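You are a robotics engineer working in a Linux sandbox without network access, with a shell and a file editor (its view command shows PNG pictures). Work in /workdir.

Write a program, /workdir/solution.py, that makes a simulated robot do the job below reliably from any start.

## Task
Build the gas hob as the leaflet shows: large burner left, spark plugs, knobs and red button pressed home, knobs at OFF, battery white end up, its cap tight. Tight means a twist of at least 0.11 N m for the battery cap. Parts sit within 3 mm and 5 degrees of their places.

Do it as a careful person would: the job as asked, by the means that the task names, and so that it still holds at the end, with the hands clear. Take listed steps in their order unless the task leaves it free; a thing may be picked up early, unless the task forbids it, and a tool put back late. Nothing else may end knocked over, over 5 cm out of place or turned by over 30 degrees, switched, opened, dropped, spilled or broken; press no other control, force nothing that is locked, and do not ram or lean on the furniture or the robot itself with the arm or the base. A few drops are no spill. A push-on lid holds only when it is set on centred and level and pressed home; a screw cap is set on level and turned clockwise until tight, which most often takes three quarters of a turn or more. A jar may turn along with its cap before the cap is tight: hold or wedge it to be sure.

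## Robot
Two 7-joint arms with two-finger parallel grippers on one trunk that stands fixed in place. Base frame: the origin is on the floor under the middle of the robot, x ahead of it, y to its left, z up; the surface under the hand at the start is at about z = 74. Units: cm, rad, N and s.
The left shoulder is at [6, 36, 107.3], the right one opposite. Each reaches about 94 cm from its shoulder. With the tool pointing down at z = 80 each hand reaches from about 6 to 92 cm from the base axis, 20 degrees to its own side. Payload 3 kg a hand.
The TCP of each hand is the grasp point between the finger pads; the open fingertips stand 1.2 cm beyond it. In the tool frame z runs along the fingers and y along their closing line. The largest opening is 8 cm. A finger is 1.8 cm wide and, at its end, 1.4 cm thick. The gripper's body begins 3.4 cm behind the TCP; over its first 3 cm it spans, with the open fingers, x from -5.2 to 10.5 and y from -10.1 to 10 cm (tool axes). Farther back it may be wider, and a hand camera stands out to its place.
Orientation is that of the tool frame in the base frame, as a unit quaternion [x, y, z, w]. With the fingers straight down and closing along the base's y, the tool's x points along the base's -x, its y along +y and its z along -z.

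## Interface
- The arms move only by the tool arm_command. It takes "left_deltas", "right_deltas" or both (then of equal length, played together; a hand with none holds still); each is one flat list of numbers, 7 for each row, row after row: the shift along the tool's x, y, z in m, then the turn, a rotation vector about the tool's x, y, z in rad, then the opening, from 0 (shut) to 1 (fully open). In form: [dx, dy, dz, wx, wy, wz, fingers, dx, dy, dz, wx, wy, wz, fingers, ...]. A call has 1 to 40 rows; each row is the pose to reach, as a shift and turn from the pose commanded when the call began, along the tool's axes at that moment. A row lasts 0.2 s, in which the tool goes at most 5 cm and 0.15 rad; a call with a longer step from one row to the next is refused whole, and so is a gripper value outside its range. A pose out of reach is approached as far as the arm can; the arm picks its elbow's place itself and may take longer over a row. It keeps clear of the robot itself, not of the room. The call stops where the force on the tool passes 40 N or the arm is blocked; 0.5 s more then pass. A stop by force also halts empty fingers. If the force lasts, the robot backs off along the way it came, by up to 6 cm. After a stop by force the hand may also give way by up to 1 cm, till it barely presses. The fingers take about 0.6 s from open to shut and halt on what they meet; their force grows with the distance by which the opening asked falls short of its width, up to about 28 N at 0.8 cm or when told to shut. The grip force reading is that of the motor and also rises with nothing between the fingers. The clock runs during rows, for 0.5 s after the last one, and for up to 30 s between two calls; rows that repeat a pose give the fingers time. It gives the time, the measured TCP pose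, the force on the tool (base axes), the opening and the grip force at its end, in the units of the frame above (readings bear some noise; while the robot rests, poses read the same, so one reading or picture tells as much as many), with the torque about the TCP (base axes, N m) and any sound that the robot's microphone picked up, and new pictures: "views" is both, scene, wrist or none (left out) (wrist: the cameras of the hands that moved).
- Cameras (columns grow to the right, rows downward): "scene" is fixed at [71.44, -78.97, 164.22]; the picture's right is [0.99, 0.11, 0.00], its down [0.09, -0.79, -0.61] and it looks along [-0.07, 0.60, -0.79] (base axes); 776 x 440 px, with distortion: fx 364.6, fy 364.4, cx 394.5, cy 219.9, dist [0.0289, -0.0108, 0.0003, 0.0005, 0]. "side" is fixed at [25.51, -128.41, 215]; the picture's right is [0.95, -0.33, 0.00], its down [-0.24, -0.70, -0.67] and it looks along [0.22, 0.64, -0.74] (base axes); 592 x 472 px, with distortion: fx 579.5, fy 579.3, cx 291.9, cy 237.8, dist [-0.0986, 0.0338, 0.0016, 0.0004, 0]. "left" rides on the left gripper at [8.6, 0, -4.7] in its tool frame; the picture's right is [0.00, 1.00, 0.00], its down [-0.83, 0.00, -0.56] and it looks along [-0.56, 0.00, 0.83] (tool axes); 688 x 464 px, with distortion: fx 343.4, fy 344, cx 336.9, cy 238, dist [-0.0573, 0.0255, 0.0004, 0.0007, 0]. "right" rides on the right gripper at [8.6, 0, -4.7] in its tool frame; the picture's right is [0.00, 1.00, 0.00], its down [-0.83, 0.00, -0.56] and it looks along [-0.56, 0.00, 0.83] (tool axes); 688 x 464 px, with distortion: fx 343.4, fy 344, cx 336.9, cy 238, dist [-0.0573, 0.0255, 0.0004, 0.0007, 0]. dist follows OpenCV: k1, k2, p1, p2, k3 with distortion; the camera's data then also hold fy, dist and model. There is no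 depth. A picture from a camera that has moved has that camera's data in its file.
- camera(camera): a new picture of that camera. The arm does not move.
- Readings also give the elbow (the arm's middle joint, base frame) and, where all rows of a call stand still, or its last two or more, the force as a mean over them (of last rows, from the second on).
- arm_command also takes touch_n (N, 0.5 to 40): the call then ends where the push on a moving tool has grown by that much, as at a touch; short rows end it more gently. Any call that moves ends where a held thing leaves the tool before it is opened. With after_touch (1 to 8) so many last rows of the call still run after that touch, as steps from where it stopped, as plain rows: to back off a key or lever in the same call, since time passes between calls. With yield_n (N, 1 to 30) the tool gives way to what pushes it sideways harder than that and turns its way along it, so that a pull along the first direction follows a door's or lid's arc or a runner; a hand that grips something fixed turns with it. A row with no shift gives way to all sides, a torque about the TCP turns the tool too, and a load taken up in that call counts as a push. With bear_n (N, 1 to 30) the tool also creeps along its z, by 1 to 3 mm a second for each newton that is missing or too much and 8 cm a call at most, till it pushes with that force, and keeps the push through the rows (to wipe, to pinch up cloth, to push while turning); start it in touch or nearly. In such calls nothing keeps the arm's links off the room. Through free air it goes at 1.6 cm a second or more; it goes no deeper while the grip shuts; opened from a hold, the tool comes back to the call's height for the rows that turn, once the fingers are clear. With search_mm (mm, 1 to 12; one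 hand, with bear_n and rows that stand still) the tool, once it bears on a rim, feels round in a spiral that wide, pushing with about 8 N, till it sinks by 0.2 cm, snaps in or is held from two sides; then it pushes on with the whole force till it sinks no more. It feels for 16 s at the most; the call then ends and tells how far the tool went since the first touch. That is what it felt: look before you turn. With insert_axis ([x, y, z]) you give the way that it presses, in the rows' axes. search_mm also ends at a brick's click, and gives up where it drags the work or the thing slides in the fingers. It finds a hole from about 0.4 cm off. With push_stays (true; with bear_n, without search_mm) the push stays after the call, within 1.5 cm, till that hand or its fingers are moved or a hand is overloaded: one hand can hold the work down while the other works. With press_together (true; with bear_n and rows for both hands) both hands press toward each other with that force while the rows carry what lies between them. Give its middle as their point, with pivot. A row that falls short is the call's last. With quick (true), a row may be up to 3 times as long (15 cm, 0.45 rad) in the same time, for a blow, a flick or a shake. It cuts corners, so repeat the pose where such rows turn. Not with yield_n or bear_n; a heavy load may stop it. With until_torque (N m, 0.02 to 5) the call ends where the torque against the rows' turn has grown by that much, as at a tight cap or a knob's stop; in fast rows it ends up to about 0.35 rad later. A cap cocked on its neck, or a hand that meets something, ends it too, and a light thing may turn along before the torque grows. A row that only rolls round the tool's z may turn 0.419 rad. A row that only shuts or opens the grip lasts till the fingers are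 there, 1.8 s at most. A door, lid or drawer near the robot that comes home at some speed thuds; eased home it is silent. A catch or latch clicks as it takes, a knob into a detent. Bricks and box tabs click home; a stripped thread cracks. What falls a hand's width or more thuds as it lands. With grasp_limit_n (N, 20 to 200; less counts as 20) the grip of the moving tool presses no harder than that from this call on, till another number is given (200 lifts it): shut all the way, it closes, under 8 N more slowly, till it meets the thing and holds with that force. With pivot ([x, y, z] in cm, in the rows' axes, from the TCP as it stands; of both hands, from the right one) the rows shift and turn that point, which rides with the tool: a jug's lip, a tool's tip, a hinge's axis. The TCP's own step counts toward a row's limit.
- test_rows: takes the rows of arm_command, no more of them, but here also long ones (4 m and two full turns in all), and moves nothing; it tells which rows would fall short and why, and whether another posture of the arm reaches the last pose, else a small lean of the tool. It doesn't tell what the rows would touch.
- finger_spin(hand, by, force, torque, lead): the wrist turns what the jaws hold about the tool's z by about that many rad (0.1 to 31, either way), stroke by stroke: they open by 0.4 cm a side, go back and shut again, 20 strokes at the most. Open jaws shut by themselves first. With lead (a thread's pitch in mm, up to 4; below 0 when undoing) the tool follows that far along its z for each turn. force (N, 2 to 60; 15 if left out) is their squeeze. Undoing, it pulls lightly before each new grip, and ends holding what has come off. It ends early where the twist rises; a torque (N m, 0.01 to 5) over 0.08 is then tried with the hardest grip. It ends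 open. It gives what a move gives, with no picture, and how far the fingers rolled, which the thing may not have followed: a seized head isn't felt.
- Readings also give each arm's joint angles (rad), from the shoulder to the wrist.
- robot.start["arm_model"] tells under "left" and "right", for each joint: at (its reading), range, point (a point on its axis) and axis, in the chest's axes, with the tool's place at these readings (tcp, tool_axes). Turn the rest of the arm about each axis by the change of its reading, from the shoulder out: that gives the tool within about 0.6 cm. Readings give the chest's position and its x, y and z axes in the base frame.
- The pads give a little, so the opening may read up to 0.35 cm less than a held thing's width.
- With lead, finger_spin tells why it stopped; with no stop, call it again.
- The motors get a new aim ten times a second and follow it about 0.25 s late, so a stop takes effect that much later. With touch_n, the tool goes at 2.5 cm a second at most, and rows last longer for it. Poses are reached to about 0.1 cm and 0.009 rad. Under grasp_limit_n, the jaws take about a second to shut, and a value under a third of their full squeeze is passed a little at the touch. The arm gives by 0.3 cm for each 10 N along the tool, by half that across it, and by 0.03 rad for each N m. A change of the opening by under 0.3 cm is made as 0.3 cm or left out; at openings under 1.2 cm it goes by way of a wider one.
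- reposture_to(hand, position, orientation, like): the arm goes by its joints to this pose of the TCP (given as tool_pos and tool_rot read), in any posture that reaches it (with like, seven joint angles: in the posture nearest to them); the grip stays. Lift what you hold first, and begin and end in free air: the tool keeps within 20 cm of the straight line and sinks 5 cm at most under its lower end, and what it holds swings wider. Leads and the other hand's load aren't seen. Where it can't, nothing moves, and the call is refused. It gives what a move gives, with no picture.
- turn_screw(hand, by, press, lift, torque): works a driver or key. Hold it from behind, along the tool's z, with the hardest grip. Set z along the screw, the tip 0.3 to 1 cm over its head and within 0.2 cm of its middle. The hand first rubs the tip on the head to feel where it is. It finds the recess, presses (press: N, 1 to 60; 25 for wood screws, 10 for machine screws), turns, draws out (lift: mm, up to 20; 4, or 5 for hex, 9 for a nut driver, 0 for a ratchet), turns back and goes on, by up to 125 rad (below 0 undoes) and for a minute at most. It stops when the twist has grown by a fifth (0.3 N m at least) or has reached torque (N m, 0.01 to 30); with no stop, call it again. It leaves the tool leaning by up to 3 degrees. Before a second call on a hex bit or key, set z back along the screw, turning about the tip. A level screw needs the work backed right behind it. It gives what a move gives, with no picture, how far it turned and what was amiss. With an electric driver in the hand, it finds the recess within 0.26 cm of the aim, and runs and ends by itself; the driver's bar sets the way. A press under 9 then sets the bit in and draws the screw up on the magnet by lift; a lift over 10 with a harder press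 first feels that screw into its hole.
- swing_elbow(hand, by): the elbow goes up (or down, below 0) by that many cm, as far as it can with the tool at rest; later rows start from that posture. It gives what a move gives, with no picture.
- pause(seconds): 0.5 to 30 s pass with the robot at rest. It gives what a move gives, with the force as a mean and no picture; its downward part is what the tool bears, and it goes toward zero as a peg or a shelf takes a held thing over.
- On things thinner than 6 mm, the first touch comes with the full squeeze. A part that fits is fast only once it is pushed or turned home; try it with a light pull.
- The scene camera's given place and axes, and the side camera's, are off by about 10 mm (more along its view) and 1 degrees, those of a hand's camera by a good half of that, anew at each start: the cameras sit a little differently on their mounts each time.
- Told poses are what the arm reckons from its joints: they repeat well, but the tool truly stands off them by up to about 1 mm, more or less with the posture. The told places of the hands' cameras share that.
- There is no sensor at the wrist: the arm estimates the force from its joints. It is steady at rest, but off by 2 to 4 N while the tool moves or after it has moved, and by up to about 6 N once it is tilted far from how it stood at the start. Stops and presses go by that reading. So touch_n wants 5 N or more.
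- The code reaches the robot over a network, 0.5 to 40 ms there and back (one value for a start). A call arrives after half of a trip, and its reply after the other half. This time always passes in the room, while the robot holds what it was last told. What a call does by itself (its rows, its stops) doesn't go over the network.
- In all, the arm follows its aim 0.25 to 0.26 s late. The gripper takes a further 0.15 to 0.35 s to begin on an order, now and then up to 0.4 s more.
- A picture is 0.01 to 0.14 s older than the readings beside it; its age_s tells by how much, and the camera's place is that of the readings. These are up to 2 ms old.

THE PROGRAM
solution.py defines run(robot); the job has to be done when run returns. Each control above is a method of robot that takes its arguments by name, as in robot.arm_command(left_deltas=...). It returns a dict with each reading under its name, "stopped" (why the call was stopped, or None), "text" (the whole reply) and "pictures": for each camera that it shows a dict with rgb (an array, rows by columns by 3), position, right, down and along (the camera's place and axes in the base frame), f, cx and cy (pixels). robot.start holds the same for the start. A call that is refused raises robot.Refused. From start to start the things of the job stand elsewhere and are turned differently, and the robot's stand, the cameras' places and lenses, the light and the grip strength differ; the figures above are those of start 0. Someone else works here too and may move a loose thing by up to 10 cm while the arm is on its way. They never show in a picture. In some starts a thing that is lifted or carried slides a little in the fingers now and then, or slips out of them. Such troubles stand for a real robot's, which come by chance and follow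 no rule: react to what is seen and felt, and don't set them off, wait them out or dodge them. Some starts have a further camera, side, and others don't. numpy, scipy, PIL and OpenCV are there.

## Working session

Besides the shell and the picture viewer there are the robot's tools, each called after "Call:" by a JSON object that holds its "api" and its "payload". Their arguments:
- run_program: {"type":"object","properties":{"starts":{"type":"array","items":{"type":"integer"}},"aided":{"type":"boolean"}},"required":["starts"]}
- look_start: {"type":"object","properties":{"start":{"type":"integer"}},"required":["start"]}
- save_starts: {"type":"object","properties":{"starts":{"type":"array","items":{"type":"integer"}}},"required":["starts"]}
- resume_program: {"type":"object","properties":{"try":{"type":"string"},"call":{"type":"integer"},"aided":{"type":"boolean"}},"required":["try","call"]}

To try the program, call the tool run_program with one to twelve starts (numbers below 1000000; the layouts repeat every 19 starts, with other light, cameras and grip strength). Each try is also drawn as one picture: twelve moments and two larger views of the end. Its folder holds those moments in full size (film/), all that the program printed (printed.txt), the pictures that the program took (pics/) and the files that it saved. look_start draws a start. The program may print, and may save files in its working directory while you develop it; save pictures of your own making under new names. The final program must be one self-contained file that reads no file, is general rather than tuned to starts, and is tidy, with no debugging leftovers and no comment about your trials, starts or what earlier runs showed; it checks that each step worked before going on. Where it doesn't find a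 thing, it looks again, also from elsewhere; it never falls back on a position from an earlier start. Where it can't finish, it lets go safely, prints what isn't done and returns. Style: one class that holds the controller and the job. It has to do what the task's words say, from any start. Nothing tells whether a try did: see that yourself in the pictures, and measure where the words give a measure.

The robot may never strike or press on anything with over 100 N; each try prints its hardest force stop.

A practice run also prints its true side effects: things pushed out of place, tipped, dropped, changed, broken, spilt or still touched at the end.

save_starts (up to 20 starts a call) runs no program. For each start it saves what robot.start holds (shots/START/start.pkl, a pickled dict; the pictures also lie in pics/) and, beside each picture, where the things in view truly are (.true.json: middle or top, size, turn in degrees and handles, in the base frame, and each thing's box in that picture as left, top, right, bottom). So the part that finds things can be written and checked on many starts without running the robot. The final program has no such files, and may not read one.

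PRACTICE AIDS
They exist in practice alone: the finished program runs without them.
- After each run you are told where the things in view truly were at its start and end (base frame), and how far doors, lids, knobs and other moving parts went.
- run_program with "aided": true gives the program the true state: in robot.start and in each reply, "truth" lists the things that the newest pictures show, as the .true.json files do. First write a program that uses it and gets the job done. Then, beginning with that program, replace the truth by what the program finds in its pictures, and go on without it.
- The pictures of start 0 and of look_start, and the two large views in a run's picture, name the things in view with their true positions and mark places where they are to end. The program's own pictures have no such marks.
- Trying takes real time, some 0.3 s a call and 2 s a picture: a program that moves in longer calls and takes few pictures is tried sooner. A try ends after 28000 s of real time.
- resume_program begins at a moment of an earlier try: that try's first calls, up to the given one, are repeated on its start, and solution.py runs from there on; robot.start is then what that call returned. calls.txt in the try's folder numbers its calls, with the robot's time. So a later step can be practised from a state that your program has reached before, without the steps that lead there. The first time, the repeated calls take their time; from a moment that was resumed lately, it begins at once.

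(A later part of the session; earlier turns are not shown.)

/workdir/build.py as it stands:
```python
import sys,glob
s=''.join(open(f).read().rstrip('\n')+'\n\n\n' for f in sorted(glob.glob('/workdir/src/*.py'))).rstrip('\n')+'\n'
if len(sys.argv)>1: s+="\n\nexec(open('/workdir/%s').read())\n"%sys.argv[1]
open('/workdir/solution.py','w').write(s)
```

```bash
cd /workdir && sed -n 1,420p src/f_job.py
```

```text
# ---------------------------------------------------------------- the job

class HobBuilder:
    def __init__(self, robot):
        self.robot, self.reading = robot, robot.start
        self.openings = dict.fromkeys(HANDS, FULL_OPENING)
        self.mounts = dict.fromkeys(HANDS, np.eye(4))
        self.shades = {}
        self.hob = None
        self.things = []
        self.held = None
        self.leads = {}
        self.tried = []
        self.snapped = False
        self.bare = np.zeros(CELLS, bool)
        self.blocked = np.zeros(CELLS, np.uint8)
        self.beyond = np.zeros(CELLS, np.uint8)

    # ------------------------------------------------------------ moving

    def tool(self, hand):
        pose = shift(*self.reading[f"{hand}_tool_pos"])
        pose[:3, :3] = Rotation.from_quat(self.reading[f"{hand}_tool_rot"]).as_matrix()
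        return pose

    def call(self, control, **arguments):
        """Use one of the robot's controls and notice what happened meanwhile. True if it ran to its end."""
        try:
            self.reading = getattr(self.robot, control)(**arguments)
        except self.robot.Refused as refusal:
            raise Setback(f"a move was refused: {refusal}") from None
        held, text = self.held, self.reading["text"]
        self.snapped |= "snap" in text
        if held and ("left the tool" in text or not 0.2 < self.reading[f"{held.hand}_opening"] < FULL_OPENING - 0.2):
            self.held, self.leads[held.name] = None, middle_of(held.name, self.tool(held.hand) @ held.pose)
            raise Setback(f"the {held.name} slipped out of the fingers")
        return not self.reading["stopped"]

    def command(self, hand, poses, **options):
        """One call through the given tool poses; None keeps the pose."""
        back, rows = inverse(self.tool(hand)), []
        for pose in poses:
            change = np.eye(4) if pose is None else back @ pose
            rows += [*change[:3, 3] / 100, *rotvec(change), self.openings[hand] / FULL_OPENING]
        return self.call("arm_command", **{f"{hand}_deltas": [float(value) for value in rows]}, **options)

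    def move(self, hand, *poses, pace=4.5, **options):
        steps = route(hand, [self.tool(hand), *poses], pace)
        while len(steps) > 30:
            if not self.command(hand, steps[:30], **{k: v for k, v in options.items() if k != "views"}):
                return False
            steps = route(hand, [self.tool(hand), steps[30]], pace) + steps[31:]
        return self.command(hand, steps + steps[-1:] * ("views" in options), **options)

    def settle(self, hand, pose):
        """Make up for what the arm falls short of a pose."""
        for _ in range(2):
            error = (self.tool(hand) - pose)[:3, 3]
            if np.linalg.norm(error) > 1.5 or angle_between(self.tool(hand), pose) > 5 * DEG:
                self.tried.append(pose)
                raise Setback(f"the {hand} arm does not reach its aim")
            if np.hypot(*error[:2]) > 0.06 or abs(error[2]) > 0.08:
                self.command(hand, [shift(*0.3 * error) @ pose])

    def bear(self, hand, *forces, **options):
        """Push straight down with each force in turn, making up for the arm's outward give; ends at a snap."""
        start = self.tool(hand)
        outward = unit((start[:3, 3] - shoulder(hand)) * [1, 1, 0])
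        for force in forces:
            here, more = self.tool(hand), force - max(self.reading[f"{hand}_ft_force"][2], 0)
            goal = shift(*(start - here)[:3, 3] * [1, 1, 0] - 0.012 * more * outward) @ here
            down = [float(value) for value in -here[2, :3]]
            self.command(hand, [None if options else goal] * 5, bear_n=force, insert_axis=down, **options)
            self.note("bear", force, (self.tool(hand) - start)[:3, 3].round(2), self.reading[f"{hand}_ft_force"])
            if self.snapped:
                break

    def ease(self, hand):
        """Take the push off the tool."""
        push = self.reading[f"{hand}_ft_force"][2]
        if push > 4:
            self.command(hand, [shift(z=0.03 * (push - 2)) @ self.tool(hand)])

    def set_opening(self, hand, opening):
        self.openings[hand] = float(np.clip(opening, 0, FULL_OPENING))
        if not self.command(hand, [None] * 2):
            self.command(hand, [None] * 2)

    def height_map(self, margin, without=(), hollow=None):
        """The top of everything known, widened by margin; hollow is a (pose, radius) to leave out."""
        heights = (TABLE + self.blocked).astype(np.float32)
        skins = [moved(thing.pose, SKINS[thing.name]) for thing in self.others(*without)]
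        points = np.vstack(skins + [moved(self.hob, HOB_SKIN)])
        if hollow:
            points = points[np.linalg.norm(points[:, :2] - hollow[0][:2, 3], axis=1) > hollow[1]]
        np.maximum.at(heights, cell_of(points), points[:, 2].astype(np.float32))
        return grown(heights, margin / CELL)

    def travel(self, hand, goal, **options):
        """Take one hand to the goal while the other keeps out of the way."""
        self.park(other_hand(hand))
        if not self.held:
            self.raise_elbow(hand)
        self.cross(hand, goal, **options)

    def park(self, hand):
        if np.linalg.norm((self.tool(hand) - rest_pose(hand))[:3, 3]) > 3:
            self.cross(hand, rest_pose(hand))
        self.raise_elbow(hand)

    def raise_elbow(self, hand):
        """Keep the elbow from sagging sideways, where it could meet the room or the trunk."""
        way, (x, y, _) = bearing(hand, self.tool(hand)), self.reading[f"{hand}_elbow"] - shoulder(hand)
        if abs(y * np.cos(way) - x * np.sin(way)) > 10:
            self.call("swing_elbow", hand=hand, by=15)
            self.note("elbow", hand, y * np.cos(way) - x * np.sin(way), self.reading[f"{hand}_elbow"])

    def cross(self, hand, goal, **options):
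        """Go up, across and down to the goal, clear of everything known; a part is carried over bare table if it can."""
        start, heights = self.tool(hand), self.height_map(1.5)
        held = self.held if self.held and self.held.hand == hand else None
        points = [BODY_SKIN, finger_skin(round(self.reading[f"{hand}_opening"], 1), self.openings[hand])]
        points = np.vstack(points + ([moved(held.pose, SKINS[held.name][::5])] if held else []))
        hazards, ways = 0.3 * (heights > TABLE + 0.5) + 3 * grown(self.beyond, 12), []
        for share, back in ((0.5, 0), (0.5, 8), (0.5, 16), (0.9, 5), (0.8, 10), (0.7, 18))[:6 if held else 3]:
            middle = (1 - share) * stance(hand, start) + share * stance(hand, goal) - [back, 0, 0, 0, 0, 0]
            corners = [start, shift(*middle[:3]) @ aim(*middle[3:]), goal]
            poses = route(hand, corners, 1.5)
            safe = max(pose[2, 3] - headroom(heights, pose, points) for pose in poses) + 1.5
            corners = [shift(z=max(safe - pose[2, 3], 0)) @ pose for pose in corners]
            cost = safe + back / 4 + 15 * (strain(hand, corners[1]) == np.inf)
            if held:
                cost += hazards[cell_of([middle_of(held.name, pose @ held.pose) for pose in poses])].sum()
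            ways.append((-cost, corners))
        if not self.move(hand, *best_of(ways)[1], goal, pace=3.5 if held else 4.5, **options):
            raise Setback(f"the {hand} arm was stopped on its way: {self.reading['stopped']}")

    # ------------------------------------------------------------ seeing

    def view(self, hand):
        """The hand camera's picture of the last reply."""
        view = make_view(self.reading["pictures"][hand])
        view.hand, view.tool, view.opening = hand, view.told @ inverse(MOUNT), self.reading[f"{hand}_opening"]
        view.pose = view.told @ self.mounts[hand]
        view.screens = [(finger_screen(view.opening + k), view.tool) for k in ([0] if hand in self.shades else [-2, 2])]
        view.clear = clear_pixels(view)
        if hand in self.shades:
            known = cell_points(TABLE)[::6, ::6][self.bare[::6, ::6]]
            known = known[np.linalg.norm(known - view.pose[:3, 3], axis=1) < 45]
            view.tints = tints_of(view, table_shade(view, known, self.hob, self.shades[hand]))
        return view

    def look(self, hand, pose):
        self.travel(hand, pose, views="wrist")
        return self.view(hand)

    def look_at(self, hand, point, distance, yaw, tilt):
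        """Look at a point or, where the arm cannot, at the nearest one that it can."""
        heights = self.height_map(2)
        self.openings[hand] = FULL_OPENING
        for dx, dy in sorted(itertools.product(range(-30, 31, 3), repeat=2), key=lambda d: np.hypot(*d)):
            pose = looking(np.add(point, [dx, dy, 0]), distance, yaw, tilt)
            if strain(hand, pose) < np.inf and headroom(heights, pose, OPEN_HAND_SKIN) > 1:
                return self.look(hand, pose)
        raise Setback("there is no place to look from")

    def look_again(self, view, point, distance=17):
        """A picture of a point from another side."""
        hand, heights, sight = view.hand, self.height_map(2), unit(view.pose[:3, 3] - point)
        options = [(-np.inf, None)]
        for yaw, tilt, more in itertools.product(range(0, 360, 30), (5, -5, -15), (0, 6)):
            pose = looking(point, distance + more, yaw * DEG, tilt * DEG)
            eye = (pose @ MOUNT)[:3, 3]
            if headroom(heights, pose, OPEN_HAND_SKIN) > 1:
                screened = hidden(HOB_BODY, moved(inverse(self.hob), [point]), moved(inverse(self.hob), eye))[0]
                spread = min(np.linalg.norm(unit(eye - point) - sight), 0.6)
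                options.append((10 * spread - 4 * screened - more / 4 - strain(hand, pose), pose))
        pose = best_of(options)[1]
        if pose is None:
            return self.look_at(hand, point, distance, -HANDS[hand] * 70 * DEG, 0)
        self.openings[hand] = FULL_OPENING
        return self.look(hand, pose)

    def others(self, *things):
        return [other for other in self.things if not any(other is thing for thing in things)]

    def loose(self, name):
        return [thing for thing in self.things if thing.name == name and not thing.fitted]

    def missing(self, name):
        return KINDS[name].count - sum(thing.name == name for thing in self.things)

    def screens(self, *without):
        """What may stand in the way of a view, as (shape, pose) pairs."""
        return [(WHOLE_HOB, self.hob)] + [(KINDS[thing.name].shape, thing.pose) for thing in self.others(*without)]

    def locate_hob(self):
        """Find the hob from high above."""
        for hand, x in (("right", 54), ("left", 48), ("right", 62)):
            raised = {side: shift(z=max(112 - self.tool(side)[2, 3], 0)) @ self.tool(side) for side in HANDS}
            self.move(other_hand(hand), raised[other_hand(hand)], rest_pose(other_hand(hand)))
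            self.move(hand, raised[hand], shift(x, 5 * HANDS[hand], 114) @ aim(0, -10 * DEG), views="wrist")
            guess = flat(x + 14, 0, TABLE + PLATE)
            score, pose = find_hob(self.view(hand), guess, 24, np.arange(-24, 25, 2) * DEG, (-2, 0, 2))
            if score > 0.55:
                self.hob = flat(*pose[:2, 3], TABLE + PLATE, heading(pose))
                return
        raise Setback("the hob was not found")

    def calibrate(self, hand):
        """Learn how the hand's camera sits on its mount from views of the hob."""
        side, views = HANDS[hand], []
        for x, y, distance, yaw, tilt in ((-3, 4, 28, 0, -10), (-3, 5, 24, -60, -10), (-6, 4, 19, 0, 20),
                                          (-6, 5, 19, 30, -30), (-6, 5, 19, 85, 15), (-4, 4, 24, 150, -10)):
            views.append(self.look_at(hand, moved(self.hob, [x, side * y, 0]), distance, -side * yaw * DEG, tilt * DEG))
        self.mounts[hand], self.hob = calibration(views, self.hob)
        around = moved(self.hob, [(x, y, -PLATE) for x in range(-24, 16) for y in range(-40, 41)])
        self.shades[hand] = table_shade(views[0], around, self.hob, np.zeros(3))

    def survey_views(self, hand, yaw=0.0):
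        side, (x, y) = HANDS[hand], self.hob[:2, 3]
        return [self.look_at(hand, (x + dx, y + side * dy, TABLE), 36, -side * yaw, -20 * DEG)
                for dx, dy in ((-22, 10), (-16, 38), (6, 42))]

    def map_table(self, views):
        """Learn where the table is bare, where it ends and where something tall stands."""
        for view in views:
            self.bare |= bare_cells(view, TABLE)
        self.beyond = cv2.morphologyEx((~self.bare).astype(np.uint8), cv2.MORPH_OPEN, np.ones((53, 53)))
        near = np.abs(moved(inverse(self.hob), cell_points(TABLE))[..., :2] + [1.5, 0]) < [18, 23]
        self.beyond[near.all(axis=-1)] = 0
        aside = np.abs(cell_points(TABLE)[..., 1] - self.hob[1, 3]) > 60
        self.blocked = (self.beyond * np.where(aside, 70, 28)).astype(np.uint8)
        self.blocked[:np.nonzero(self.bare.sum(axis=1) > 100)[0].min() + 8] = 0

    def get_bearings(self):
        """Find the hob, calibrate both hand cameras and list what lies on the table."""
        self.shades, self.mounts, views = {}, dict.fromkeys(HANDS, np.eye(4)), []
        self.locate_hob()
        for hand in ("right", "left"):
            self.calibrate(hand)
            views += self.survey_views(hand)
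        self.map_table(views)
        found = []
        for view in views:
            sure = [(name, pose) for score, name, pose in distinct(found) if score > 0.87]
            found += self.sightings(view, sure, [name for name in KINDS if name != "spark plug"])[0]
        self.things = [Record(name=name, pose=pose, fitted=False) for _, name, pose in distinct(found)]
        self.things += [Record(name="spark plug", pose=block.pose @ hole, fitted=False)
                        for block in self.loose("block") for hole in BLOCK_HOLES]

    def sightings(self, view, known, names):
        """Things on the table that the picture shows beside the known (name, pose) pairs."""
        pixels = np.stack(np.meshgrid(*map(np.arange, view.clear.shape[::-1])), axis=-1)
        on_table = grown(self.beyond, 2)[cell_of(at_height(view, pixels, TABLE))].reshape(view.clear.shape) == 0
        explained = silhouette(view, WHOLE_HOB, self.hob)
        for name, pose in known:
            explained |= silhouette(view, KINDS[name].shape, pose)
        mask = on_table & (view.tints != TINTS["table"]) & (view.clear > 0) & (grown(explained, 4) == 0)
        return things_in(view, mask, [(HOB_BODY, self.hob)], names)

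    def forget(self, thing):
        self.things, self.leads[thing.name] = self.others(thing), middle_of(thing.name, thing.pose)

    def take_stock(self, view, sought):
        """Bring the list of loose things in line with a picture from above; the patches that may be the sought one."""
        seen = []
        for thing in [thing for thing in self.things if not thing.fitted and thing.pose[2, 3] == TABLE]:
            others = self.screens(thing)
            near = np.linalg.norm((thing.pose - view.pose)[:3, 3]) < 48
            if near and in_sight(view, KINDS[thing.name].shape, thing.pose, others) > 0.7:
                pose = slide_fit(view, thing.name, thing.pose, others)
                score = likeness(view, thing.name, pose, others)
                self.note("stock", thing.name, score)
                if score > 0.45:
                    thing.pose = pose
                    seen.append(thing)
                else:
                    self.forget(thing)
        found, patches = self.sightings(view, [(thing.name, thing.pose) for thing in self.things], KINDS)
        for score, name, pose in distinct(found):
            self.note("sighted", name, score, pose[:3, 3].round(1))
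            if score > 0.85 and name != sought:
                twins = [thing for thing in self.others(*seen)
                         if thing.name == name and not thing.fitted and apart(thing.pose, pose) < 13]
                if twins and not self.missing(name):
                    self.forget(twins[0])
                if self.missing(name):
                    self.things.append(Record(name=name, pose=pose, fitted=False))
                    patches = [patch for patch in patches if np.hypot(*(patch.centre - pose[:3, 3])[:2]) > 1.5]
        for pose in [block.pose @ hole for block in self.loose("block") for hole in BLOCK_HOLES]:
            taken = any(apart(plug.pose, pose) < 1 for plug in self.loose("spark plug"))
            if self.missing("spark plug") and not taken and likeness(view, "spark plug", pose, self.screens()) > 0.55:
                self.things.append(Record(name="spark plug", pose=pose, fitted=False))
        return [patch for patch in patches if sought in patch.names]

    def credit(self, views, name, pose, heights):
        """How much speaks for a thing lying at that pose; 0 if too little."""
        sort, others, points = KINDS[name], self.screens(), moved(pose, SKINS[name])
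        middle = middle_of(name, pose)
        sunk = points[:, 2].min() < TABLE - 0.4 or (np.abs(moved(inverse(self.hob), middle) - [-1.5, 0, -4]) < [11, 18, 2.5]).all()
        afloat = (points[:, 2] - heights[cell_of(points)]).min() > 0.5
        known = any(KINDS[thing.name].tint == sort.tint and abs(KINDS[thing.name].radius - sort.radius) < 0.7
                    and np.linalg.norm(middle_of(thing.name, thing.pose) - middle) < 0.7 for thing in self.things)
        if sunk or afloat or known or min(in_sight(view, sort.shape, pose, others) for view in views) < 0.25:
            return 0
        scores = [likeness(view, name, pose, others) for view in views]
        counts = [agreement(view, sort.shape, pose, others)[1] for view in views]
        self.scores.append((round(np.mean(scores), 2), round(np.dot(np.subtract(scores, 0.45), counts)), middle.round(1), round(lean(pose) / DEG)))
        return np.dot(np.subtract(scores, 0.45), counts) if np.mean(scores) > 0.62 else 0

    def examine(self, name, centre, radius):
        """Search about a place from two sides for a thing that may lie anyhow; True if it is there."""
        sort, heights, others = KINDS[name], self.height_map(0.25), self.screens()
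        near = heights[np.linalg.norm(cell_points(0)[..., :2] - centre[:2], axis=-1) < radius]
        low, high = np.minimum(np.percentile(near, [5, 85]), TABLE + PLATE + 4)
        centre, distance = np.r_[centre[:2], np.clip(heights[cell_of(centre)], low, high) + 0.8], 17 + radius + sort.radius
        hand = "left" if centre[1] > 0 else "right"
        first = self.look_at(hand, centre, distance, -HANDS[hand] * 30 * DEG, -25 * DEG)
        views = [first, self.look_again(first, centre, distance)]
        count = int((high - low + 1) * max(sort.radius, sort.height / 2) / 14) + 1
        levels = low + sort.height / 3 + (np.arange(count) + 0.5) * (high - low + 1) / count
        poses = [fit_in_space(views, name, pose, others) for pose in fallen_guesses(first, name, centre, radius, levels, others)]
        poses += [self.hob @ step.seat for step in STEPS if step.name == name]
        self.scores = []
        credit, pose = best_of([(self.credit(views, name, pose, heights), pose) for pose in poses])
        self.note("examined", name, centre.round(1), radius, credit, sorted(self.scores, key=lambda s: -s[1])[:1],
                  [s for s in sorted(self.scores, key=lambda s: -s[1]) if abs(s[3] - lean(pose) / DEG) > 15 or np.linalg.norm(s[2] - middle_of(name, pose)) > 0.5][:2])
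        if credit > 0:
            self.things.append(Record(name=name, pose=settled(name, pose), fitted=False))
            for view in views:
                self.show(view, name, pose, others)
        return credit > 0

    def hiding_places(self, name, lead):
        """Lists of (centre, radius) where a lost thing may be; each list comes from a new look."""
        def strays(view, most):
            patches = sorted(self.take_stock(view, name), key=lambda patch: np.hypot(*(patch.centre - lead)[:2]))
            return [(patch.centre, max(patch.extent - KINDS[name].radius / 2, 1) + 1) for patch in patches[:most]]

        hand = "left" if lead[1] > 0 else "right"
        yield strays(self.look_at(hand, (*lead[:2], TABLE), 32, 0, -20 * DEG), 2) + [(lead, 7)]
        yield strays(self.look_at(hand, (*lead[:2], TABLE), 36, -HANDS[hand] * 80 * DEG, -15 * DEG), 2)
        for yaw in (0, 60 * DEG):
            for side in (hand, other_hand(hand)):
                for view in self.survey_views(side, yaw):
                    yield strays(view, 2)
            yield [(moved(self.hob, [x, y, 0]), 8) for x in (-7, 4) for y in (-12, 0, 12)] * (yaw == 0)

    def find(self, name, looks=None):
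        """Look for a lost thing where it was last known, then all over the table and the hob; True if found."""
        wanted, examined = self.missing(name), []
        for places in itertools.islice(self.hiding_places(name, self.leads.pop(name, self.hob[:3, 3])), looks):
            if self.missing(name) < wanted:
                return True
            for centre, radius in places:
                if not any(np.hypot(*(centre - other)[:2]) + radius < its + 1 for other, its in examined):
                    examined.append((centre, radius))
                    if self.examine(name, centre, radius):
                        return True
        return False

    def find_lost(self, needed):
        """Find what was lost sight of, and spare no effort for the part that is needed now."""
        if self.missing(needed) and (needed in self.leads or not self.loose(needed)):
            if not self.find(needed) and not self.loose(needed):
                raise Setback(f"the {needed} was not found")
        for name in list(self.leads):
            if self.missing(name):
                self.find(name, looks=1)
        self.leads = {}

    def close_look(self, view, thing):
        """Measure a loose thing in a picture from near by; False if it is not there."""
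        others, shape = self.screens(thing), KINDS[thing.name].shape
        blocks = [block for block in self.loose("block") if thing.name == "spark plug" and lean(thing.pose) < 0.1
                  and min(apart(thing.pose, block.pose @ hole) for hole in BLOCK_HOLES) < 0.6]
        if blocks:
            plugs = [(plug, inverse(blocks[0].pose) @ plug.pose) for plug in self.loose("spark plug")
                     if apart(plug.pose, blocks[0].pose) < 4.2 and lean(plug.pose) < 0.1]
            if not self.close_look(view, blocks[0]):
                for lost in [plug for plug, _ in plugs] + blocks:
                    self.forget(lost)
                return False
            for plug, hole in plugs:
                plug.pose = blocks[0].pose @ hole
            others = self.screens(thing)
            pose = fit_pose([view], shape, thing.pose, (0.05, 0.05, 0, 0, 0, 0), others, (3, 2, 1.5))
        else:
            yaws = np.arange(-9, 10, 3) * DEG if shows_turn(thing.name, thing.pose) else [0]
            trials = [(shape, spun(thing.pose, yaw)) for yaw in yaws]
            starts = [thing.pose, best_of(scan(view, middle_of(thing.name, thing.pose), 1.0, trials, 1.0))[1]]
            poses = [slide_fit(view, thing.name, start, others) for start in starts]
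            pose = max(poses, key=lambda pose: likeness(view, thing.name, pose, others))
        score = agreement(view, shape, pose, others, 1.5)[0]
        self.note("close look", score, (pose - thing.pose)[:3, 3].round(2), angle_between(pose, thing.pose) / DEG)
        self.show(view, thing.name, pose, others)
        if score > 0.58:
            thing.pose = pose
        return score > 0.58

    def track_held(self, view):
        """Measure how the part lies in the fingers."""
        held, shape = self.held, KINDS[self.held.name].shape

        def fitted(start, spread, reaches):
            x = solve(lambda x: [(view, view.pose, shape, view.tool @ twist(x) @ start, ())], np.zeros(6), spread, reaches)
            return agreement(view, shape, view.tool @ twist(x) @ start, tolerance=1.5)[0], twist(x) @ start

        score, pose = fitted(held.pose, (0.1, 0.03, 0.03, 0.01, 0.05, 0.03), WIDE)
        first = score
        if score < 0.8:
            plumb, found = altered(view, pose=DOWN @ inverse(view.tool) @ view.pose), []
            for z in np.arange(-0.3, 1.0, 0.15):
                poses = [DOWN @ shift(z=z + 0.7) @ turn(y=pitch * DEG) @ shift(z=-0.7) @ held.pose
                         for pitch in range(-24, 25, 6)]
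                found += scan(plumb, poses[4][:3, 3], 0.6, [(shape, pose) for pose in poses])
            for _, start in sorted(found, key=lambda entry: -entry[0])[:5]:
                start = DOWN @ start
                start[1, 3] = held.pose[1, 3]
```

```bash
cd /workdir && sed -n 420,811p src/f_job.py
```

```text
                start[1, 3] = held.pose[1, 3]
                rival = fitted(start, (0.1, 0.03, 0.1, 0.01, 0.1, 0.05), (4, 3, 2, 1.5, 1.2))
                if rival[0] > max(score, first + 0.06):
                    score, pose = rival
        self.note("held", first, score, (pose - held.pose)[:3, 3].round(2), (rotvec(pose @ inverse(held.pose)) / DEG).round(1))
        self.show(view, held.name, view.tool @ pose, ())
        if score < 0.48:
            raise Setback(f"the {held.name} does not lie in the fingers as it should")
        held.pose = pose

    def track_hob(self, view):
        """The hob's pose as this picture shows it."""
        others = self.screens()[1:]
        if self.held:
            others.append((KINDS[self.held.name].shape, view.tool @ self.held.pose))
        pose = fit_pose([view], HOB, self.hob, (0.1, 0.1, 0.01, 0, 0, 0.003), others, (6, 4, 2.5, 1.5, 1.2))
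        score, count = agreement(view, HOB, pose, others, 1.5)
        self.note("hob", score, count, (pose - self.hob)[:3, 3].round(2), (heading(pose) - heading(self.hob)) / DEG)
        return pose

    # ------------------------------------------------------------ planning

    def maps_at(self, name, pose, *without):
        """Height maps with a tight, a fair and a wide margin around a part's place."""
        hollow = None if name in ("drip bowl", "pan support") or lean(pose) > 0.1 else (pose, KINDS[name].radius + 0.35)
        return [self.height_map(margin, without, hollow) for margin in MARGINS]

    def cheapest(self, hand, hold, poses, maps):
        """The least (cost, pose) for the hand at a part in one of the poses; what was tried in vain costs more."""
        fingers, best = finger_skin(hold.ready, hold.width), (np.inf, None)
        for cost, pose in sorted([(strain(hand, pose @ hold.pose), pose) for pose in poses], key=lambda entry: entry[0]):
            if cost >= best[0]:
                break
            tool = pose @ hold.pose
            cost += 8 * abs(tool[2, 1]) + max(strain(hand, shift(z=9) @ tool) - 9, 0)
            cost += sum(1.5 for other in self.tried if apart(other, tool) < 2 and angle_between(other, tool) < 35 * DEG)
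            for heights, room, penalty in zip(maps, (0.15, 0.4, 0.8), (np.inf, 1.5, 0.5)):
                if (headroom(heights, tool, fingers) < 0.02 or headroom(heights, tool, BODY_SKIN) < room
                        or headroom(heights, shift(*wrist_of(hand, tool)), WRIST_SKIN) < room):
                    cost += penalty
                    break
            if cost < best[0]:
                best = cost, pose
        return best

    def takings(self, thing, source, wanted):
        """Each (cost, hand, hold, turn of the source) by which a thing can be taken, for the holds that are wanted."""
        maps = self.maps_at(thing.name, source, thing)
        for hold in sorted(HOLDS[thing.name] + grabs(thing.name, source), key=lambda hold: hold.cost):
            for hand in HANDS:
                if wanted(hold):
                    cost, start = self.cheapest(hand, hold, [source] if hold.fixed else variants(thing.name, source), maps)
                    if start is not None:
                        yield cost + hold.cost, hand, hold, start

    def plan(self, thing, goal, source=None, rough=False):
        """The best hand, hold and turns for taking a thing to a goal, or None."""
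        maps, best = self.maps_at(thing.name, goal, thing), Record(cost=9.0 + 3 * (lean(thing.pose) > 0.5))

        def wanted(hold):
            return hold.cost < best.cost and (rough or not hold.rough) and lean(hold.pose @ DOWN) < 54 * DEG

        for taking, hand, hold, start in self.takings(thing, thing.pose if source is None else source, wanted):
            if taking < best.cost:
                setting, end = self.cheapest(hand, hold, variants(thing.name, goal), maps)
                if taking + setting < best.cost:
                    best = Record(cost=taking + setting, thing=thing, hand=hand, hold=hold, source=start, goal=end)
        return best if hasattr(best, "hand") else None

    def free_spots(self, name, *near):
        """Upright poses on bare table, those with much room and near the given poses first; then some on the hob."""
        heights = self.height_map(0)
        free = (heights < TABLE + 0.1) & (grown(self.beyond, 16) == 0)
        room = (cv2.distanceTransform(free.astype(np.uint8), cv2.DIST_L2, 5) * CELL - KINDS[name].radius)[::8, ::8]
        points = cell_points(TABLE)[::8, ::8]
        costs = sum(np.linalg.norm(points - pose[:3, 3], axis=-1) for pose in near) / len(near) - 2 * np.minimum(room, 9)
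        costs[room < 1.5] = np.inf
        spots = []
        while len(spots) < 8 and costs.min() < np.inf:
            point = points[np.unravel_index(costs.argmin(), costs.shape)]
            costs[np.linalg.norm(points - point, axis=-1) < 8] = np.inf
            spots.append(shift(*point))
        return spots + [self.hob @ shift(-11, y, 0) for y in (14.5, -14.5, 4.2, -4.2) if KINDS[name].slender]

    def relay(self, thing, goal):
        """A plan that takes a thing to a spot from which it can reach the goal, or None."""
        for spot in self.free_spots(thing.name, thing.pose, goal):
            for yaw in np.arange(0, KINDS[thing.name].period or 0.1, 45 * DEG):
                plan = self.plan(thing, spot @ turn(z=yaw), rough=True)
                if plan and self.plan(thing, goal, plan.goal):
                    return plan
        return None

    def landing(self, hand, name, hold, attitude, spots, maps):
        """A pose in that attitude on one of the spots where the hand has room, or None.

        A part that stays lying is laid across the arm's line, from where it is best stood up.
        """
        fits = moved(attitude @ hold.pose, BODY_SKIN)[:, 2].min() > -0.15
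        for spot in [spot for spot in spots if fits or spot[2, 3] > TABLE]:
            across = turn(z=bearing(hand, spot) - HANDS[hand] * np.pi / 2)[:3, 0]
            for lift in (0,) if KINDS[name].slender else (0, 0.3):
                poses = [spot @ flat(0, 0, lift, yaw * DEG) @ attitude for yaw in range(0, 360, 30)]
                poses = [pose for pose in poses if abs(pose[2, 2]) > 0.4 or pose[:3, 2] @ across > 0.75]
                pose = self.cheapest(hand, hold, poses, maps)[1]
                if pose is not None:
                    return pose
        return None

    def righting(self, thing):
        """A plan that sets a fallen part down as nearly upright as can be, or else where there is room; or None."""
        name, options = thing.name, []
        spots, maps = self.free_spots(name, thing.pose), [self.height_map(margin, [thing]) for margin in MARGINS]
        for cost, hand, hold, start in self.takings(thing, thing.pose, lambda hold: True):
            options += [(cost + unrest(name, attitude), hand, hold, start, attitude) for attitude in let_downs(name, hold)]
        for cost, hand, hold, start, attitude in sorted(options, key=lambda option: option[0]):
            goal = self.landing(hand, name, hold, attitude, spots, maps)
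            if goal is not None:
                return Record(cost=cost, thing=thing, hand=hand, hold=hold, source=start, goal=goal)
        return None

    def clearing(self, thing):
        """A plan that takes the nearest loose part out of a thing's way, or None."""
        neighbours = [(apart(other.pose, thing.pose) - KINDS[other.name].radius, other) for other in self.others(thing)
                      if other.name in HOLDS and not other.fitted]
        for gap, other in sorted(neighbours, key=lambda entry: entry[0]):
            for spot in self.free_spots(other.name, other.pose) if gap < 10 else []:
                plan = apart(spot, thing.pose) > 12 + KINDS[other.name].radius and self.plan(other, spot, rough=True)
                if plan:
                    return plan
        return None

    # ------------------------------------------------------------ taking and setting down

    def take(self, plan):
        hand, thing, hold = plan.hand, plan.thing, plan.hold
        self.note("plan", thing.name, hand, plan.cost, *[(stance(hand, p @ hold.pose) * [1, 1, 1, 57.3, 57.3, 57.3]).round(0) for p in (plan.source, plan.goal)])
        self.openings[hand], before = hold.ready, thing.pose
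        self.tried.append(plan.source @ hold.pose)
        if not self.close_look(self.look(hand, shift(z=9) @ plan.source @ hold.pose), thing):
            self.forget(thing)
            raise Setback(f"the {thing.name} is not where it was")
        if angle_between(before, thing.pose) > 10 * DEG:
            raise Setback(f"the {thing.name} has turned")
        source = thing.pose @ inverse(before) @ plan.source
        grasp = source @ hold.pose
        clear = moved(source, SKINS[thing.name])[:, 2].max() - moved(grasp, finger_skin(hold.ready))[:, 2].min() + 0.6
        self.move(hand, shift(z=clear + 1) @ grasp, shift(z=clear) @ grasp)
        self.settle(hand, shift(z=clear) @ grasp)
        for _ in range(3):
            if self.move(hand, grasp, pace=0.5, touch_n=10) or (self.tool(hand) - grasp)[2, 3] < 0.15:
                break
        else:
            self.forget(thing)
            raise Setback(f"the hand met something at the {thing.name}")
        self.settle(hand, grasp)
        self.set_opening(hand, hold.grip)
        opening = self.reading[f"{hand}_opening"]
        self.note("gripped", opening, (self.tool(hand) - grasp)[:3, 3].round(2), self.reading[f"{hand}_ft_force"])
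        if not (0.3 < opening < hold.ready - 0.3 if hold.fixed else abs(opening - hold.width + 0.1) < 0.4):
            self.forget(thing)
            self.set_opening(hand, hold.ready)
            raise Setback(f"the {thing.name} was missed")
        pose = inverse(self.tool(hand)) @ source
        pose[1, 3] = inverse(hold.pose)[1, 3]
        self.things = self.others(thing)
        self.tried.pop()
        self.held = Record(name=thing.name, hand=hand, hold=hold, pose=pose)
        self.move(hand, shift(z=2) @ grasp, pace=1.0)

    def reachable_turn(self, goal):
        """The goal, turned if need be so that the hand has room there with the part as it now lies; or None."""
        held = self.held
        hold = altered(held.hold, pose=inverse(held.pose))
        if angle_between(hold.pose, held.hold.pose) < 3 * DEG:
            return goal
        return self.cheapest(held.hand, hold, variants(held.name, goal), self.maps_at(held.name, goal))[1]

    def line_up(self, goal, above):
        """Bring the held part just over its goal; that goal as the hand's camera shows it."""
        hand, hob = self.held.hand, self.hob
        for _ in range(4):
            view = self.look(hand, shift(z=above + 1.0) @ hob @ inverse(self.hob) @ goal @ inverse(self.held.pose))
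            self.track_held(view)
            hob = self.track_hob(view)
            goal = self.reachable_turn(goal)
            if goal is None:
                raise Setback(f"the {self.held.name} has slid too far in the fingers")
            seen = hob @ inverse(self.hob) @ goal
            tool = seen @ inverse(self.held.pose)
            if apart(tool, view.tool) < 0.5 and angle_between(tool, view.tool) < 4 * DEG:
                self.command(hand, [shift(z=above + 0.6) @ tool, shift(z=above + 0.2) @ tool])
                self.settle(hand, shift(z=above + 0.2) @ tool)
                return seen
        raise Setback(f"the {self.held.name} could not be lined up")

    def gap(self, goal):
        """How far the held part is above its goal."""
        return (self.tool(self.held.hand) @ self.held.pose - goal)[2, 3]

    def lower(self, goal):
        """Lower the held part until it rests."""
        hand, self.snapped = self.held.hand, False
        self.move(hand, shift(z=-0.15) @ goal @ inverse(self.held.pose), pace=0.25, touch_n=10)
        self.note("lowered", (self.tool(hand) @ self.held.pose - goal)[:3, 3].round(2), self.reading[f"{hand}_ft_force"])
        if self.gap(goal) > 0.12:
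            self.bear(hand, 7)
            self.note("borne", (self.tool(hand) @ self.held.pose - goal)[:3, 3].round(2), self.reading[f"{hand}_ft_force"])

    def let_go(self, pose):
        """Open the fingers on a part that rests at the pose and draw back; the thing and a picture of it."""
        held = self.held
        self.ease(held.hand)
        self.held, thing = None, Record(name=held.name, pose=pose, fitted=False)
        self.things.append(thing)
        self.set_opening(held.hand, held.hold.ready)
        tool = self.tool(held.hand)
        self.note("opened", (tool @ held.pose - pose)[:3, 3].round(2), self.reading[f"{held.hand}_ft_force"])
        self.move(held.hand, shift(z=2) @ tool, shift(z=8) @ tool, pace=2.5, views="wrist")
        return thing, self.view(held.hand)

    def set_down(self, spot):
        """Put the held part down by feel."""
        held = self.held
        self.travel(held.hand, shift(z=1.5) @ spot @ inverse(held.pose))
        self.lower(spot)
        thing, view = self.let_go(spot)
        if held.hold.rough or lean(spot) > 3 * DEG or not self.close_look(view, thing):
            self.forget(thing)

    def put_aside(self):
        """Set the held part down on the nearest spot that will do."""
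        name, hand = self.held.name, self.held.hand
        hold = altered(self.held.hold, pose=inverse(self.held.pose))
        spots, maps = self.free_spots(name, self.tool(hand)), [self.height_map(margin) for margin in MARGINS]
        for attitude in sorted(let_downs(name, hold), key=lambda attitude: unrest(name, attitude)):
            spot = self.landing(hand, name, hold, attitude, spots, maps)
            if spot is not None:
                return self.set_down(spot)
        raise Setback(f"there is no room to put the {name} down")

    # ------------------------------------------------------------ fitting the parts

    def seat_part(self, step, goal):
        """Bring the held part home; where it then sits."""
        hand, pressing = self.held.hand, step.way == "press"
        for _ in range(3):
            seat = self.line_up(goal, step.above - LEFT_TO_GO[step.way])
            self.lower(seat)
            if pressing:
                self.bear(hand, 12, 20, 26, 30)
                self.note("pressed", (self.tool(hand) @ self.held.pose - seat)[:3, 3].round(2), self.reading[f"{hand}_ft_force"])
            if self.gap(seat) > 0.2 and not self.snapped:
                self.bear(hand, 28 if pressing else 8, search_mm=3)
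                self.note("searched", (self.tool(hand) @ self.held.pose - seat)[:3, 3].round(2), self.reading[f"{hand}_ft_force"])
            down = self.gap(seat) < 0.25
            self.ease(hand)
            if self.snapped or down and (not pressing or self.holds_fast()):
                return seat
        self.tried.append(self.tool(hand))
        raise Setback(f"the {step.name} does not go onto its seat")

    def holds_fast(self):
        """Try the held part with a light pull."""
        hand = self.held.hand
        start, slack = self.tool(hand), self.reading[f"{hand}_ft_force"][2]
        self.command(hand, [shift(z=0.17) @ start] + [shift(z=0.35) @ start] * 3)
        pull, rise = slack - self.reading[f"{hand}_ft_force"][2], (self.tool(hand) - start)[2, 3]
        self.note("pulled", pull, rise)
        self.command(hand, [shift(z=-0.35) @ self.tool(hand)])
        return pull > 4 and rise < 0.1

    def start_thread(self, seat):
        """Turn the held cap onto its thread."""
        hand, axis = self.held.hand, shift(*seat[:3, 3])
        turns = [axis @ turn(z=-angle) @ inverse(axis) @ self.tool(hand) for angle in np.arange(0.1, 0.85, 0.1)]
        self.command(hand, turns, bear_n=5)

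    def tighten(self, hand, seat):
        """Turn the cap clockwise, stroke by stroke, until it keeps resisting with well over the twist asked."""
        grip, middle = shift(*seat[:3, 3]) @ shift(z=1.2 + FINGERTIP), -HANDS[hand] * 40 * DEG
        total, stops, resistances = 0.0, [], []
        self.openings[hand] = 4.2
        self.travel(hand, shift(z=2.5) @ grip @ aim(middle + 1.2))
        while total < 34:
            start = shift(z=max(0.3 - total / 60, 0)) @ grip @ aim(middle + 1.2)
            self.move(hand, start)
            self.settle(hand, start)
            self.set_opening(hand, 0)
            if abs(self.reading[f"{hand}_opening"] - 2.9) > 0.3:
                self.set_opening(hand, 4.2)
                raise Setback("the battery cap is not on its neck")
            slack, before = self.reading[f"{hand}_moment"][2], stance(hand, self.tool(hand))[3]
            turns = [self.tool(hand) @ turn(z=angle) for angle in np.arange(0.12, 2.41, 0.12)]
            stops.append(not self.command(hand, turns, until_torque=0.33))
            if stops[-1]:
                self.command(hand, [self.tool(hand) @ turn(z=angle) for angle in (0.04, 0.08, 0.12, 0.12, 0.12)])
            total += before - stance(hand, self.tool(hand))[3]
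            resistances.append(self.reading[f"{hand}_moment"][2] - slack)
            self.note("stroke", total, resistances[-1], self.reading[f"{hand}_ft_force"])
            self.set_opening(hand, 4.2)
            if sum(stops[-3:]) == 3 or total > 20 and np.mean(resistances[-4:]) > 0.18:
                self.move(hand, shift(z=3) @ self.tool(hand), shift(z=8) @ grip @ aim(middle), views="wrist")
                return self.view(hand)
        raise Setback("the battery cap does not come tight")

    def misfit(self, views, thing, seat):
        """How well a part near its seat shows in the pictures, and its pose counted from the seat."""
        others, sort, fits = self.screens(thing), KINDS[thing.name], []
        seen = self.track_hob(views[0]) @ inverse(self.hob) @ seat
        for yaw in (0, -14, 14, -30, 30) if sort.period else (0,):
            pose = fit_pose(views, sort.shape, seen @ turn(z=yaw * DEG), (0.1, 0.1, 0.1, 0.03, 0.03, 0.1), others, WIDE)
            fits.append((np.mean([agreement(view, sort.shape, pose, others, 1.5)[0] for view in views]), pose))
        score, pose = best_of(fits)
        error = inverse(seen) @ pose
        self.note("check", score, error[:3, 3].round(2), (rotvec(error) / DEG).round(1))
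        self.show(views[-1], thing.name, pose, others)
        return score, error

    def sits_right(self, view, thing, seat):
        """Measure a part on the hob, in doubt from a second side too; True if it is on its seat."""
        score, error = self.misfit([view], thing, seat)
        if score > 0.68 and misplacement(thing.name, error) < 0.8:
            return True
        score, error = self.misfit([view, self.look_again(view, middle_of(thing.name, seat))], thing, seat)
        return score > 0.6 and misplacement(thing.name, error) < 1

    def assemble(self, step, plan):
        self.take(plan)
        seen = self.seat_part(step, plan.goal)
        if step.way == "screw":
            self.start_thread(seen)
        seat = variant_near(step.name, self.hob @ step.seat, plan.goal)
        thing, view = self.let_go(seat)
        try:
            if step.way == "screw":
                view = self.tighten(plan.hand, self.track_hob(view) @ step.seat)
            thing.fitted = self.sits_right(view, thing, seat)
        finally:
            if not thing.fitted:
                self.forget(thing)
        if not thing.fitted:
            raise Setback(f"the {step.name} does not sit right")

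    def detour(self, things, goal):
        """A plan that brings one of the things nearer to being fitted."""
        plans = itertools.chain((self.relay(thing, goal) for thing in things if lean(thing.pose) < 0.5),
                                (self.righting(thing) for thing in things if lean(thing.pose) > 0.1),
                                map(self.clearing, things))
        for plan in filter(None, plans):
            return plan
        for thing in things:
            self.forget(thing)
        raise Setback(f"the {things[0].name} cannot be reached")

    def fit_part(self, step):
        """Do one step of the leaflet, by way of a free spot where no single hold serves."""
        for _ in range(6):
            if self.held:
                self.put_aside()
            self.find_lost(step.name)
            things, seat = self.loose(step.name), self.hob @ step.seat
            for thing in things:
                if step.way in ("set", "drop") and misplacement(step.name, inverse(seat) @ thing.pose) < 0.6:
                    thing.fitted = True
                    return
            goal = shift(z=LEFT_TO_GO[step.way]) @ seat
            plans = list(filter(None, (self.plan(thing, goal) for thing in things)))
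            if plans:
                return self.assemble(step, min(plans, key=lambda plan: plan.cost + 0.01 * apart(plan.source, plan.goal)))
            plan = self.detour(things, goal)
            self.take(plan)
            self.set_down(plan.goal)
        raise Setback(f"the {step.name} cannot be brought to its seat")

    def persist(self, action, *arguments):
        """Try an action until it works."""
        self.tried = []
        for attempt in range(8):
            try:
                return action(*arguments)
            except Setback as setback:
                print(f"Setback: {setback}")
                self.note("SETBACK", str(setback))
                if attempt == 7:
                    raise

    def note(self, *words):
        pass

    def show(self, *words):
        pass
```

```bash
cd /workdir && echo '{}' > cfg.json && python3 build.py devhook.py && python3 -m pyflakes solution.py 2>&1 | head; cat dev.py; cat lg.py; cat sh.py; cat x1.py; ls runs
```

```text
python3.13: No module named pyflakes
import pickle,glob,json,sys,os
for _f in sorted(glob.glob('/workdir/src/*.py')): exec(open(_f).read())
from mos import mosaic,gam
exec(open('/workdir/devold.py').read())
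def reload_view(run,n):
    p,r,st=pickle.load(open(glob.glob('/workdir/runs/%s*/view_%03d.pkl'%(run,n))[0],'rb'))
    b=HobBuilder(Record(start=r));p['rgb']=cv2.imdecode(p['rgb'],1)
    for f in('bare','beyond'): st[f]=np.unpackbits(st[f]).reshape(CELLS).astype(bool if f=='bare' else np.uint8)
    b.__dict__.update(st);b.note=print
    h=min(HANDS,key=lambda h:np.linalg.norm(np.array(r[h+'_tool_pos'])-p['position']));r['pictures']={h:p}
    v=b.view(h);v.raw=p['rgb'];return b,v
import sys,re,glob
# brief log: only unusual lines
for d in sorted(glob.glob('/workdir/runs/%s*'%sys.argv[1])):
    print('-----',d.split('/')[-1]);step=''
    try: print(''.join(l for l in open(d+'/printed.txt') if not l.startswith('Setback'))[-900:],end='')
    except: pass
    out=[];last=None
    for l in open(d+'/log.txt'):
        l=re.sub(r"'insert_axis': \[[^]]*\]",'',l.rstrip());l=re.sub(r'; the commanded pose.*','',l)
        if '=====' in l: step=l;continue
        f=[float(x) for x in re.findall(r'-?\d+\.\d*',l)];odd=False
        w=l.split()[1] if len(l.split())>1 else ''
        if 'close look' in l: odd=f[0]<.65 or max(map(abs,f[1:3]))>.4
        elif w=='held': odd=f[1]<.65 or max(map(abs,f[2:5]))>.2 or max(map(abs,f[5:8]))>4
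        elif w=='hob': odd=f[0]<.6 or max(map(abs,f[1:3]))>.3
        elif w=='lowered': odd=f[2]>.2
        elif w=='check': odd=f[0]<.7 or max(map(abs,f[1:4]))>.17 or max(map(abs,f[4:7]))>2
        elif w=='plan': odd=f[0]>3.5
        elif w in('stock',): odd=f[0]<.6
        elif w in('bear','pressed','opened','gripped','borne','stroke','elbow'): odd='pressed home' in l
        elif 'heard: snap' in l or 'changed by as much' in l or 'torque grew' in l or l.endswith('missing []'): odd=False
        else: odd=True
        if odd:
            if step!=last: out.append(step);last=step
            out.append(l[:190])
    print('\n'.join(out[:int(sys.argv[2]) if len(sys.argv)>2 else 45]));print('last:',step)
import sys,glob,cv2,re
from mos import mosaic
d=glob.glob('runs/%s*'%sys.argv[1])[0];a,b=(int(sys.argv[2]),int(sys.argv[3])) if len(sys.argv)>3 else (0,9999)
F=sorted((int(f.split('_')[-2]),int(f.split('_')[-1][:-4]),f) for f in glob.glob(d+'/show_*.png'))
I=[cv2.imread(f) for n,_,f in F if a<=n<=b];mosaic(I,min(6,len(I)),'v/a.png')
# test: knob 2 by fin + light pull
S=STEPS[15]
goal=b.fetch(S);hand=b.held.hand
seat=b.line_up(goal,S.above);b.lower(seat);b.ease(hand)
b.note('before',b.holds_fast())
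b.lower(seat);b.bear(hand,12,20,26,30);b.ease(hand)
b.note('after',b.holds_fast(),b.gap(seat))
b.note('after',b.holds_fast(),b.gap(seat))
st=variant_near(S.name,b.hob@S.seat,goal)
# try to turn the snapped knob
m0=b.reading[hand+'_moment'][2];t0=b.tool(hand)
b.command(hand,[b.tool(hand)@turn(z=a) for a in np.arange(.02,.21,.02)],until_torque=.35);b.note('turned',angle_between(t0,b.tool(hand)),b.reading[hand+'_moment'][2]-m0)
th,v=b.let_go(st);b.misfit([v],th,st);v2=b.look_again(v,st[:3,3]);b.misfit([v,v2],th,st)
002_start4
003_start4
004_start4
005_start4
006_start0
006_start1
006_start2
006_start3
007_start12
007_start15
007_start16
007_start5
007_start7
008_start19
008_start20
008_start31
009_start20
010_start20
011_start20
012_start20
013_start20
014_start20
015_start20
016_start20
017_start20
018_start20
019_start20
020_start20
021_start20
022_start21
022_start22
022_start23
023_start21
023_start22
023_start23
024_start24
024_start25
024_start26
025_start26
026_start25
```

```bash
cd /workdir && cat > lint.py <<'E'
import ast,sys,builtins,re,symtable
src=open(sys.argv[1] if len(sys.argv)>1 else 'solution.py').read();t=ast.parse(src)
top=symtable.symtable(src,'s','exec');G={s.get_name() for s in top.get_symbols() if s.is_assigned() or s.is_imported() or s.is_namespace()}
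used=set()
def walk(tb):
    for s in tb.get_symbols():
        if s.is_referenced() and (s.is_global() or tb is top):
            used.add(s.get_name())
            if s.get_name() not in G and not hasattr(builtins,s.get_name()): print('undefined',s.get_name(),tb.get_name())
        if tb is not top and tb.get_type()=='function' and s.is_assigned() and not s.is_referenced() and s.get_name()!='_' and not any(s.get_name() in [x.get_name() for x in c.get_symbols()] for c in tb.get_children()): print('unused local',s.get_name(),tb.get_name())
        if tb is not top and tb.get_type()=='function' and s.is_local() and s.get_name() in G: print('shadows',s.get_name(),tb.get_name())
    for c in tb.get_children(): walk(c)
walk(top);print('unused globals',G-used)
for c in [n for n in t.body if isinstance(n,ast.ClassDef)]:
    M=[n.name for n in c.body if isinstance(n,ast.FunctionDef)]
    A={n.attr for n in ast.walk(c) if isinstance(n,ast.Attribute) and isinstance(n.value,ast.Name) and n.value.id=='self' and isinstance(n.ctx,ast.Store)}
    U={n.attr for n in ast.walk(c) if isinstance(n,ast.Attribute) and isinstance(n.value,ast.Name) and n.value.id=='self' and isinstance(n.ctx,ast.Load)}
    print(c.name,'dups',{m for m in M if M.count(m)>1},'undefined',U-A-set(M),'unused',(set(M)|A)-U)
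print('long',[i+1 for i,l in enumerate(src.splitlines()) if len(l)>120])
E
python3 lint.py; cat build.py; tail -5 solution.py
```

```text
shadows y shift
shadows y turn
shadows y flat
shadows y circle
shadows y hob_model
unused local mark knob_model
shadows y project
shadows _ solve
shadows step solve
shadows _ misses
shadows _ agreement
unused local corner clear_pixels
unused local light edge_maps
unused local xx edge_maps
unused local yy edge_maps
unused local xy edge_maps
shadows size scan
shadows _ scan
shadows _ genexpr
unused local at scene
shadows _ find_hob
shadows size silhouette
unused local c silhouette
unused local radius calibration
unused local yaws calibration
unused local heights calibration
unused local least calibration
shadows _ tints_of
shadows name tints_of
shadows size grown
shadows y cell_points
shadows name likeness
shadows sort likeness
shadows name mark_forward
shadows y mark_forward
shadows name shows_turn
shadows name slide_fit
shadows name search
shadows sort search
shadows _ search
shadows _ things_in
shadows name things_in
shadows sort things_in
shadows name distinct
shadows _ genexpr
shadows _ genexpr
shadows name middle_of
shadows name attitudes
shadows sort attitudes
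unused local spins attitudes
shadows name fallen_guesses
shadows sort fallen_guesses
shadows _ fallen_guesses
shadows name fit_in_space
shadows sort fit_in_space
unused local axis skin
shadows y bearing
shadows _ bearing
shadows name grabs
shadows y grabs
shadows _ grabs
shadows name let_downs
shadows y let_downs
shadows _ let_downs
shadows name unrest
shadows name settled
shadows name step
shadows y step
shadows name variants
shadows name misplacement
shadows name variant_near
shadows _ settle
shadows y raise_elbow
shadows _ raise_elbow
shadows name loose
shadows name missing
shadows y calibrate
unused local side survey_views
unused local x survey_views
unused local y survey_views
shadows y survey_views
shadows name get_bearings
shadows _ get_bearings
shadows name sightings
shadows name take_stock
shadows name credit
shadows sort credit
shadows name examine
shadows sort examine
shadows step examine
shadows name hiding_places
shadows y hiding_places
shadows name find
shadows name find_lost
shadows _ close_look
unused local z track_held
shadows _ track_held
shadows name maps_at
unused local hollow maps_at
shadows name free_spots
shadows y free_spots
shadows name landing
unused local fits landing
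unused local across landing
unused local lift landing
shadows name righting
shadows _ take
shadows _ line_up
shadows name put_aside
shadows step seat_part
shadows _ seat_part
unused local axis start_thread
shadows sort misfit
shadows step assemble
shadows step fit_part
shadows _ fit_part
unused globals {'_', 'HobBuilder'}
Setback dups set() undefined set() unused set()
HobBuilder dups set() undefined set() unused {'get_bearings', '__init__', 'persist', 'fit_part'}
long [691, 892, 936, 937, 1125, 1307, 1315, 1323, 1329, 1334, 1413, 1430, 1456, 1477, 1501, 1540, 1562, 1630, 1633, 1677, 1680, 1795]
import sys,glob
s=''.join(open(f).read().rstrip('\n')+'\n\n\n' for f in sorted(glob.glob('/workdir/src/*.py'))).rstrip('\n')+'\n'
if len(sys.argv)>1: s+="\n\nexec(open('/workdir/%s').read())\n"%sys.argv[1]
open('/workdir/solution.py','w').write(s)
    def show(self, *words):
        pass


exec(open('/workdir/devhook.py').read())
```

```bash
cd /workdir && sed -i "/unused local/d;/shadows/d" lint.py && python3 lint.py
```

```text
unused globals {'_', 'HobBuilder'}
Setback dups set() undefined set() unused set()
HobBuilder dups set() undefined set() unused {'persist', 'get_bearings', 'fit_part', '__init__'}
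long [691, 892, 936, 937, 1125, 1307, 1315, 1323, 1329, 1334, 1413, 1430, 1456, 1477, 1501, 1540, 1562, 1630, 1633, 1677, 1680, 1795]
```

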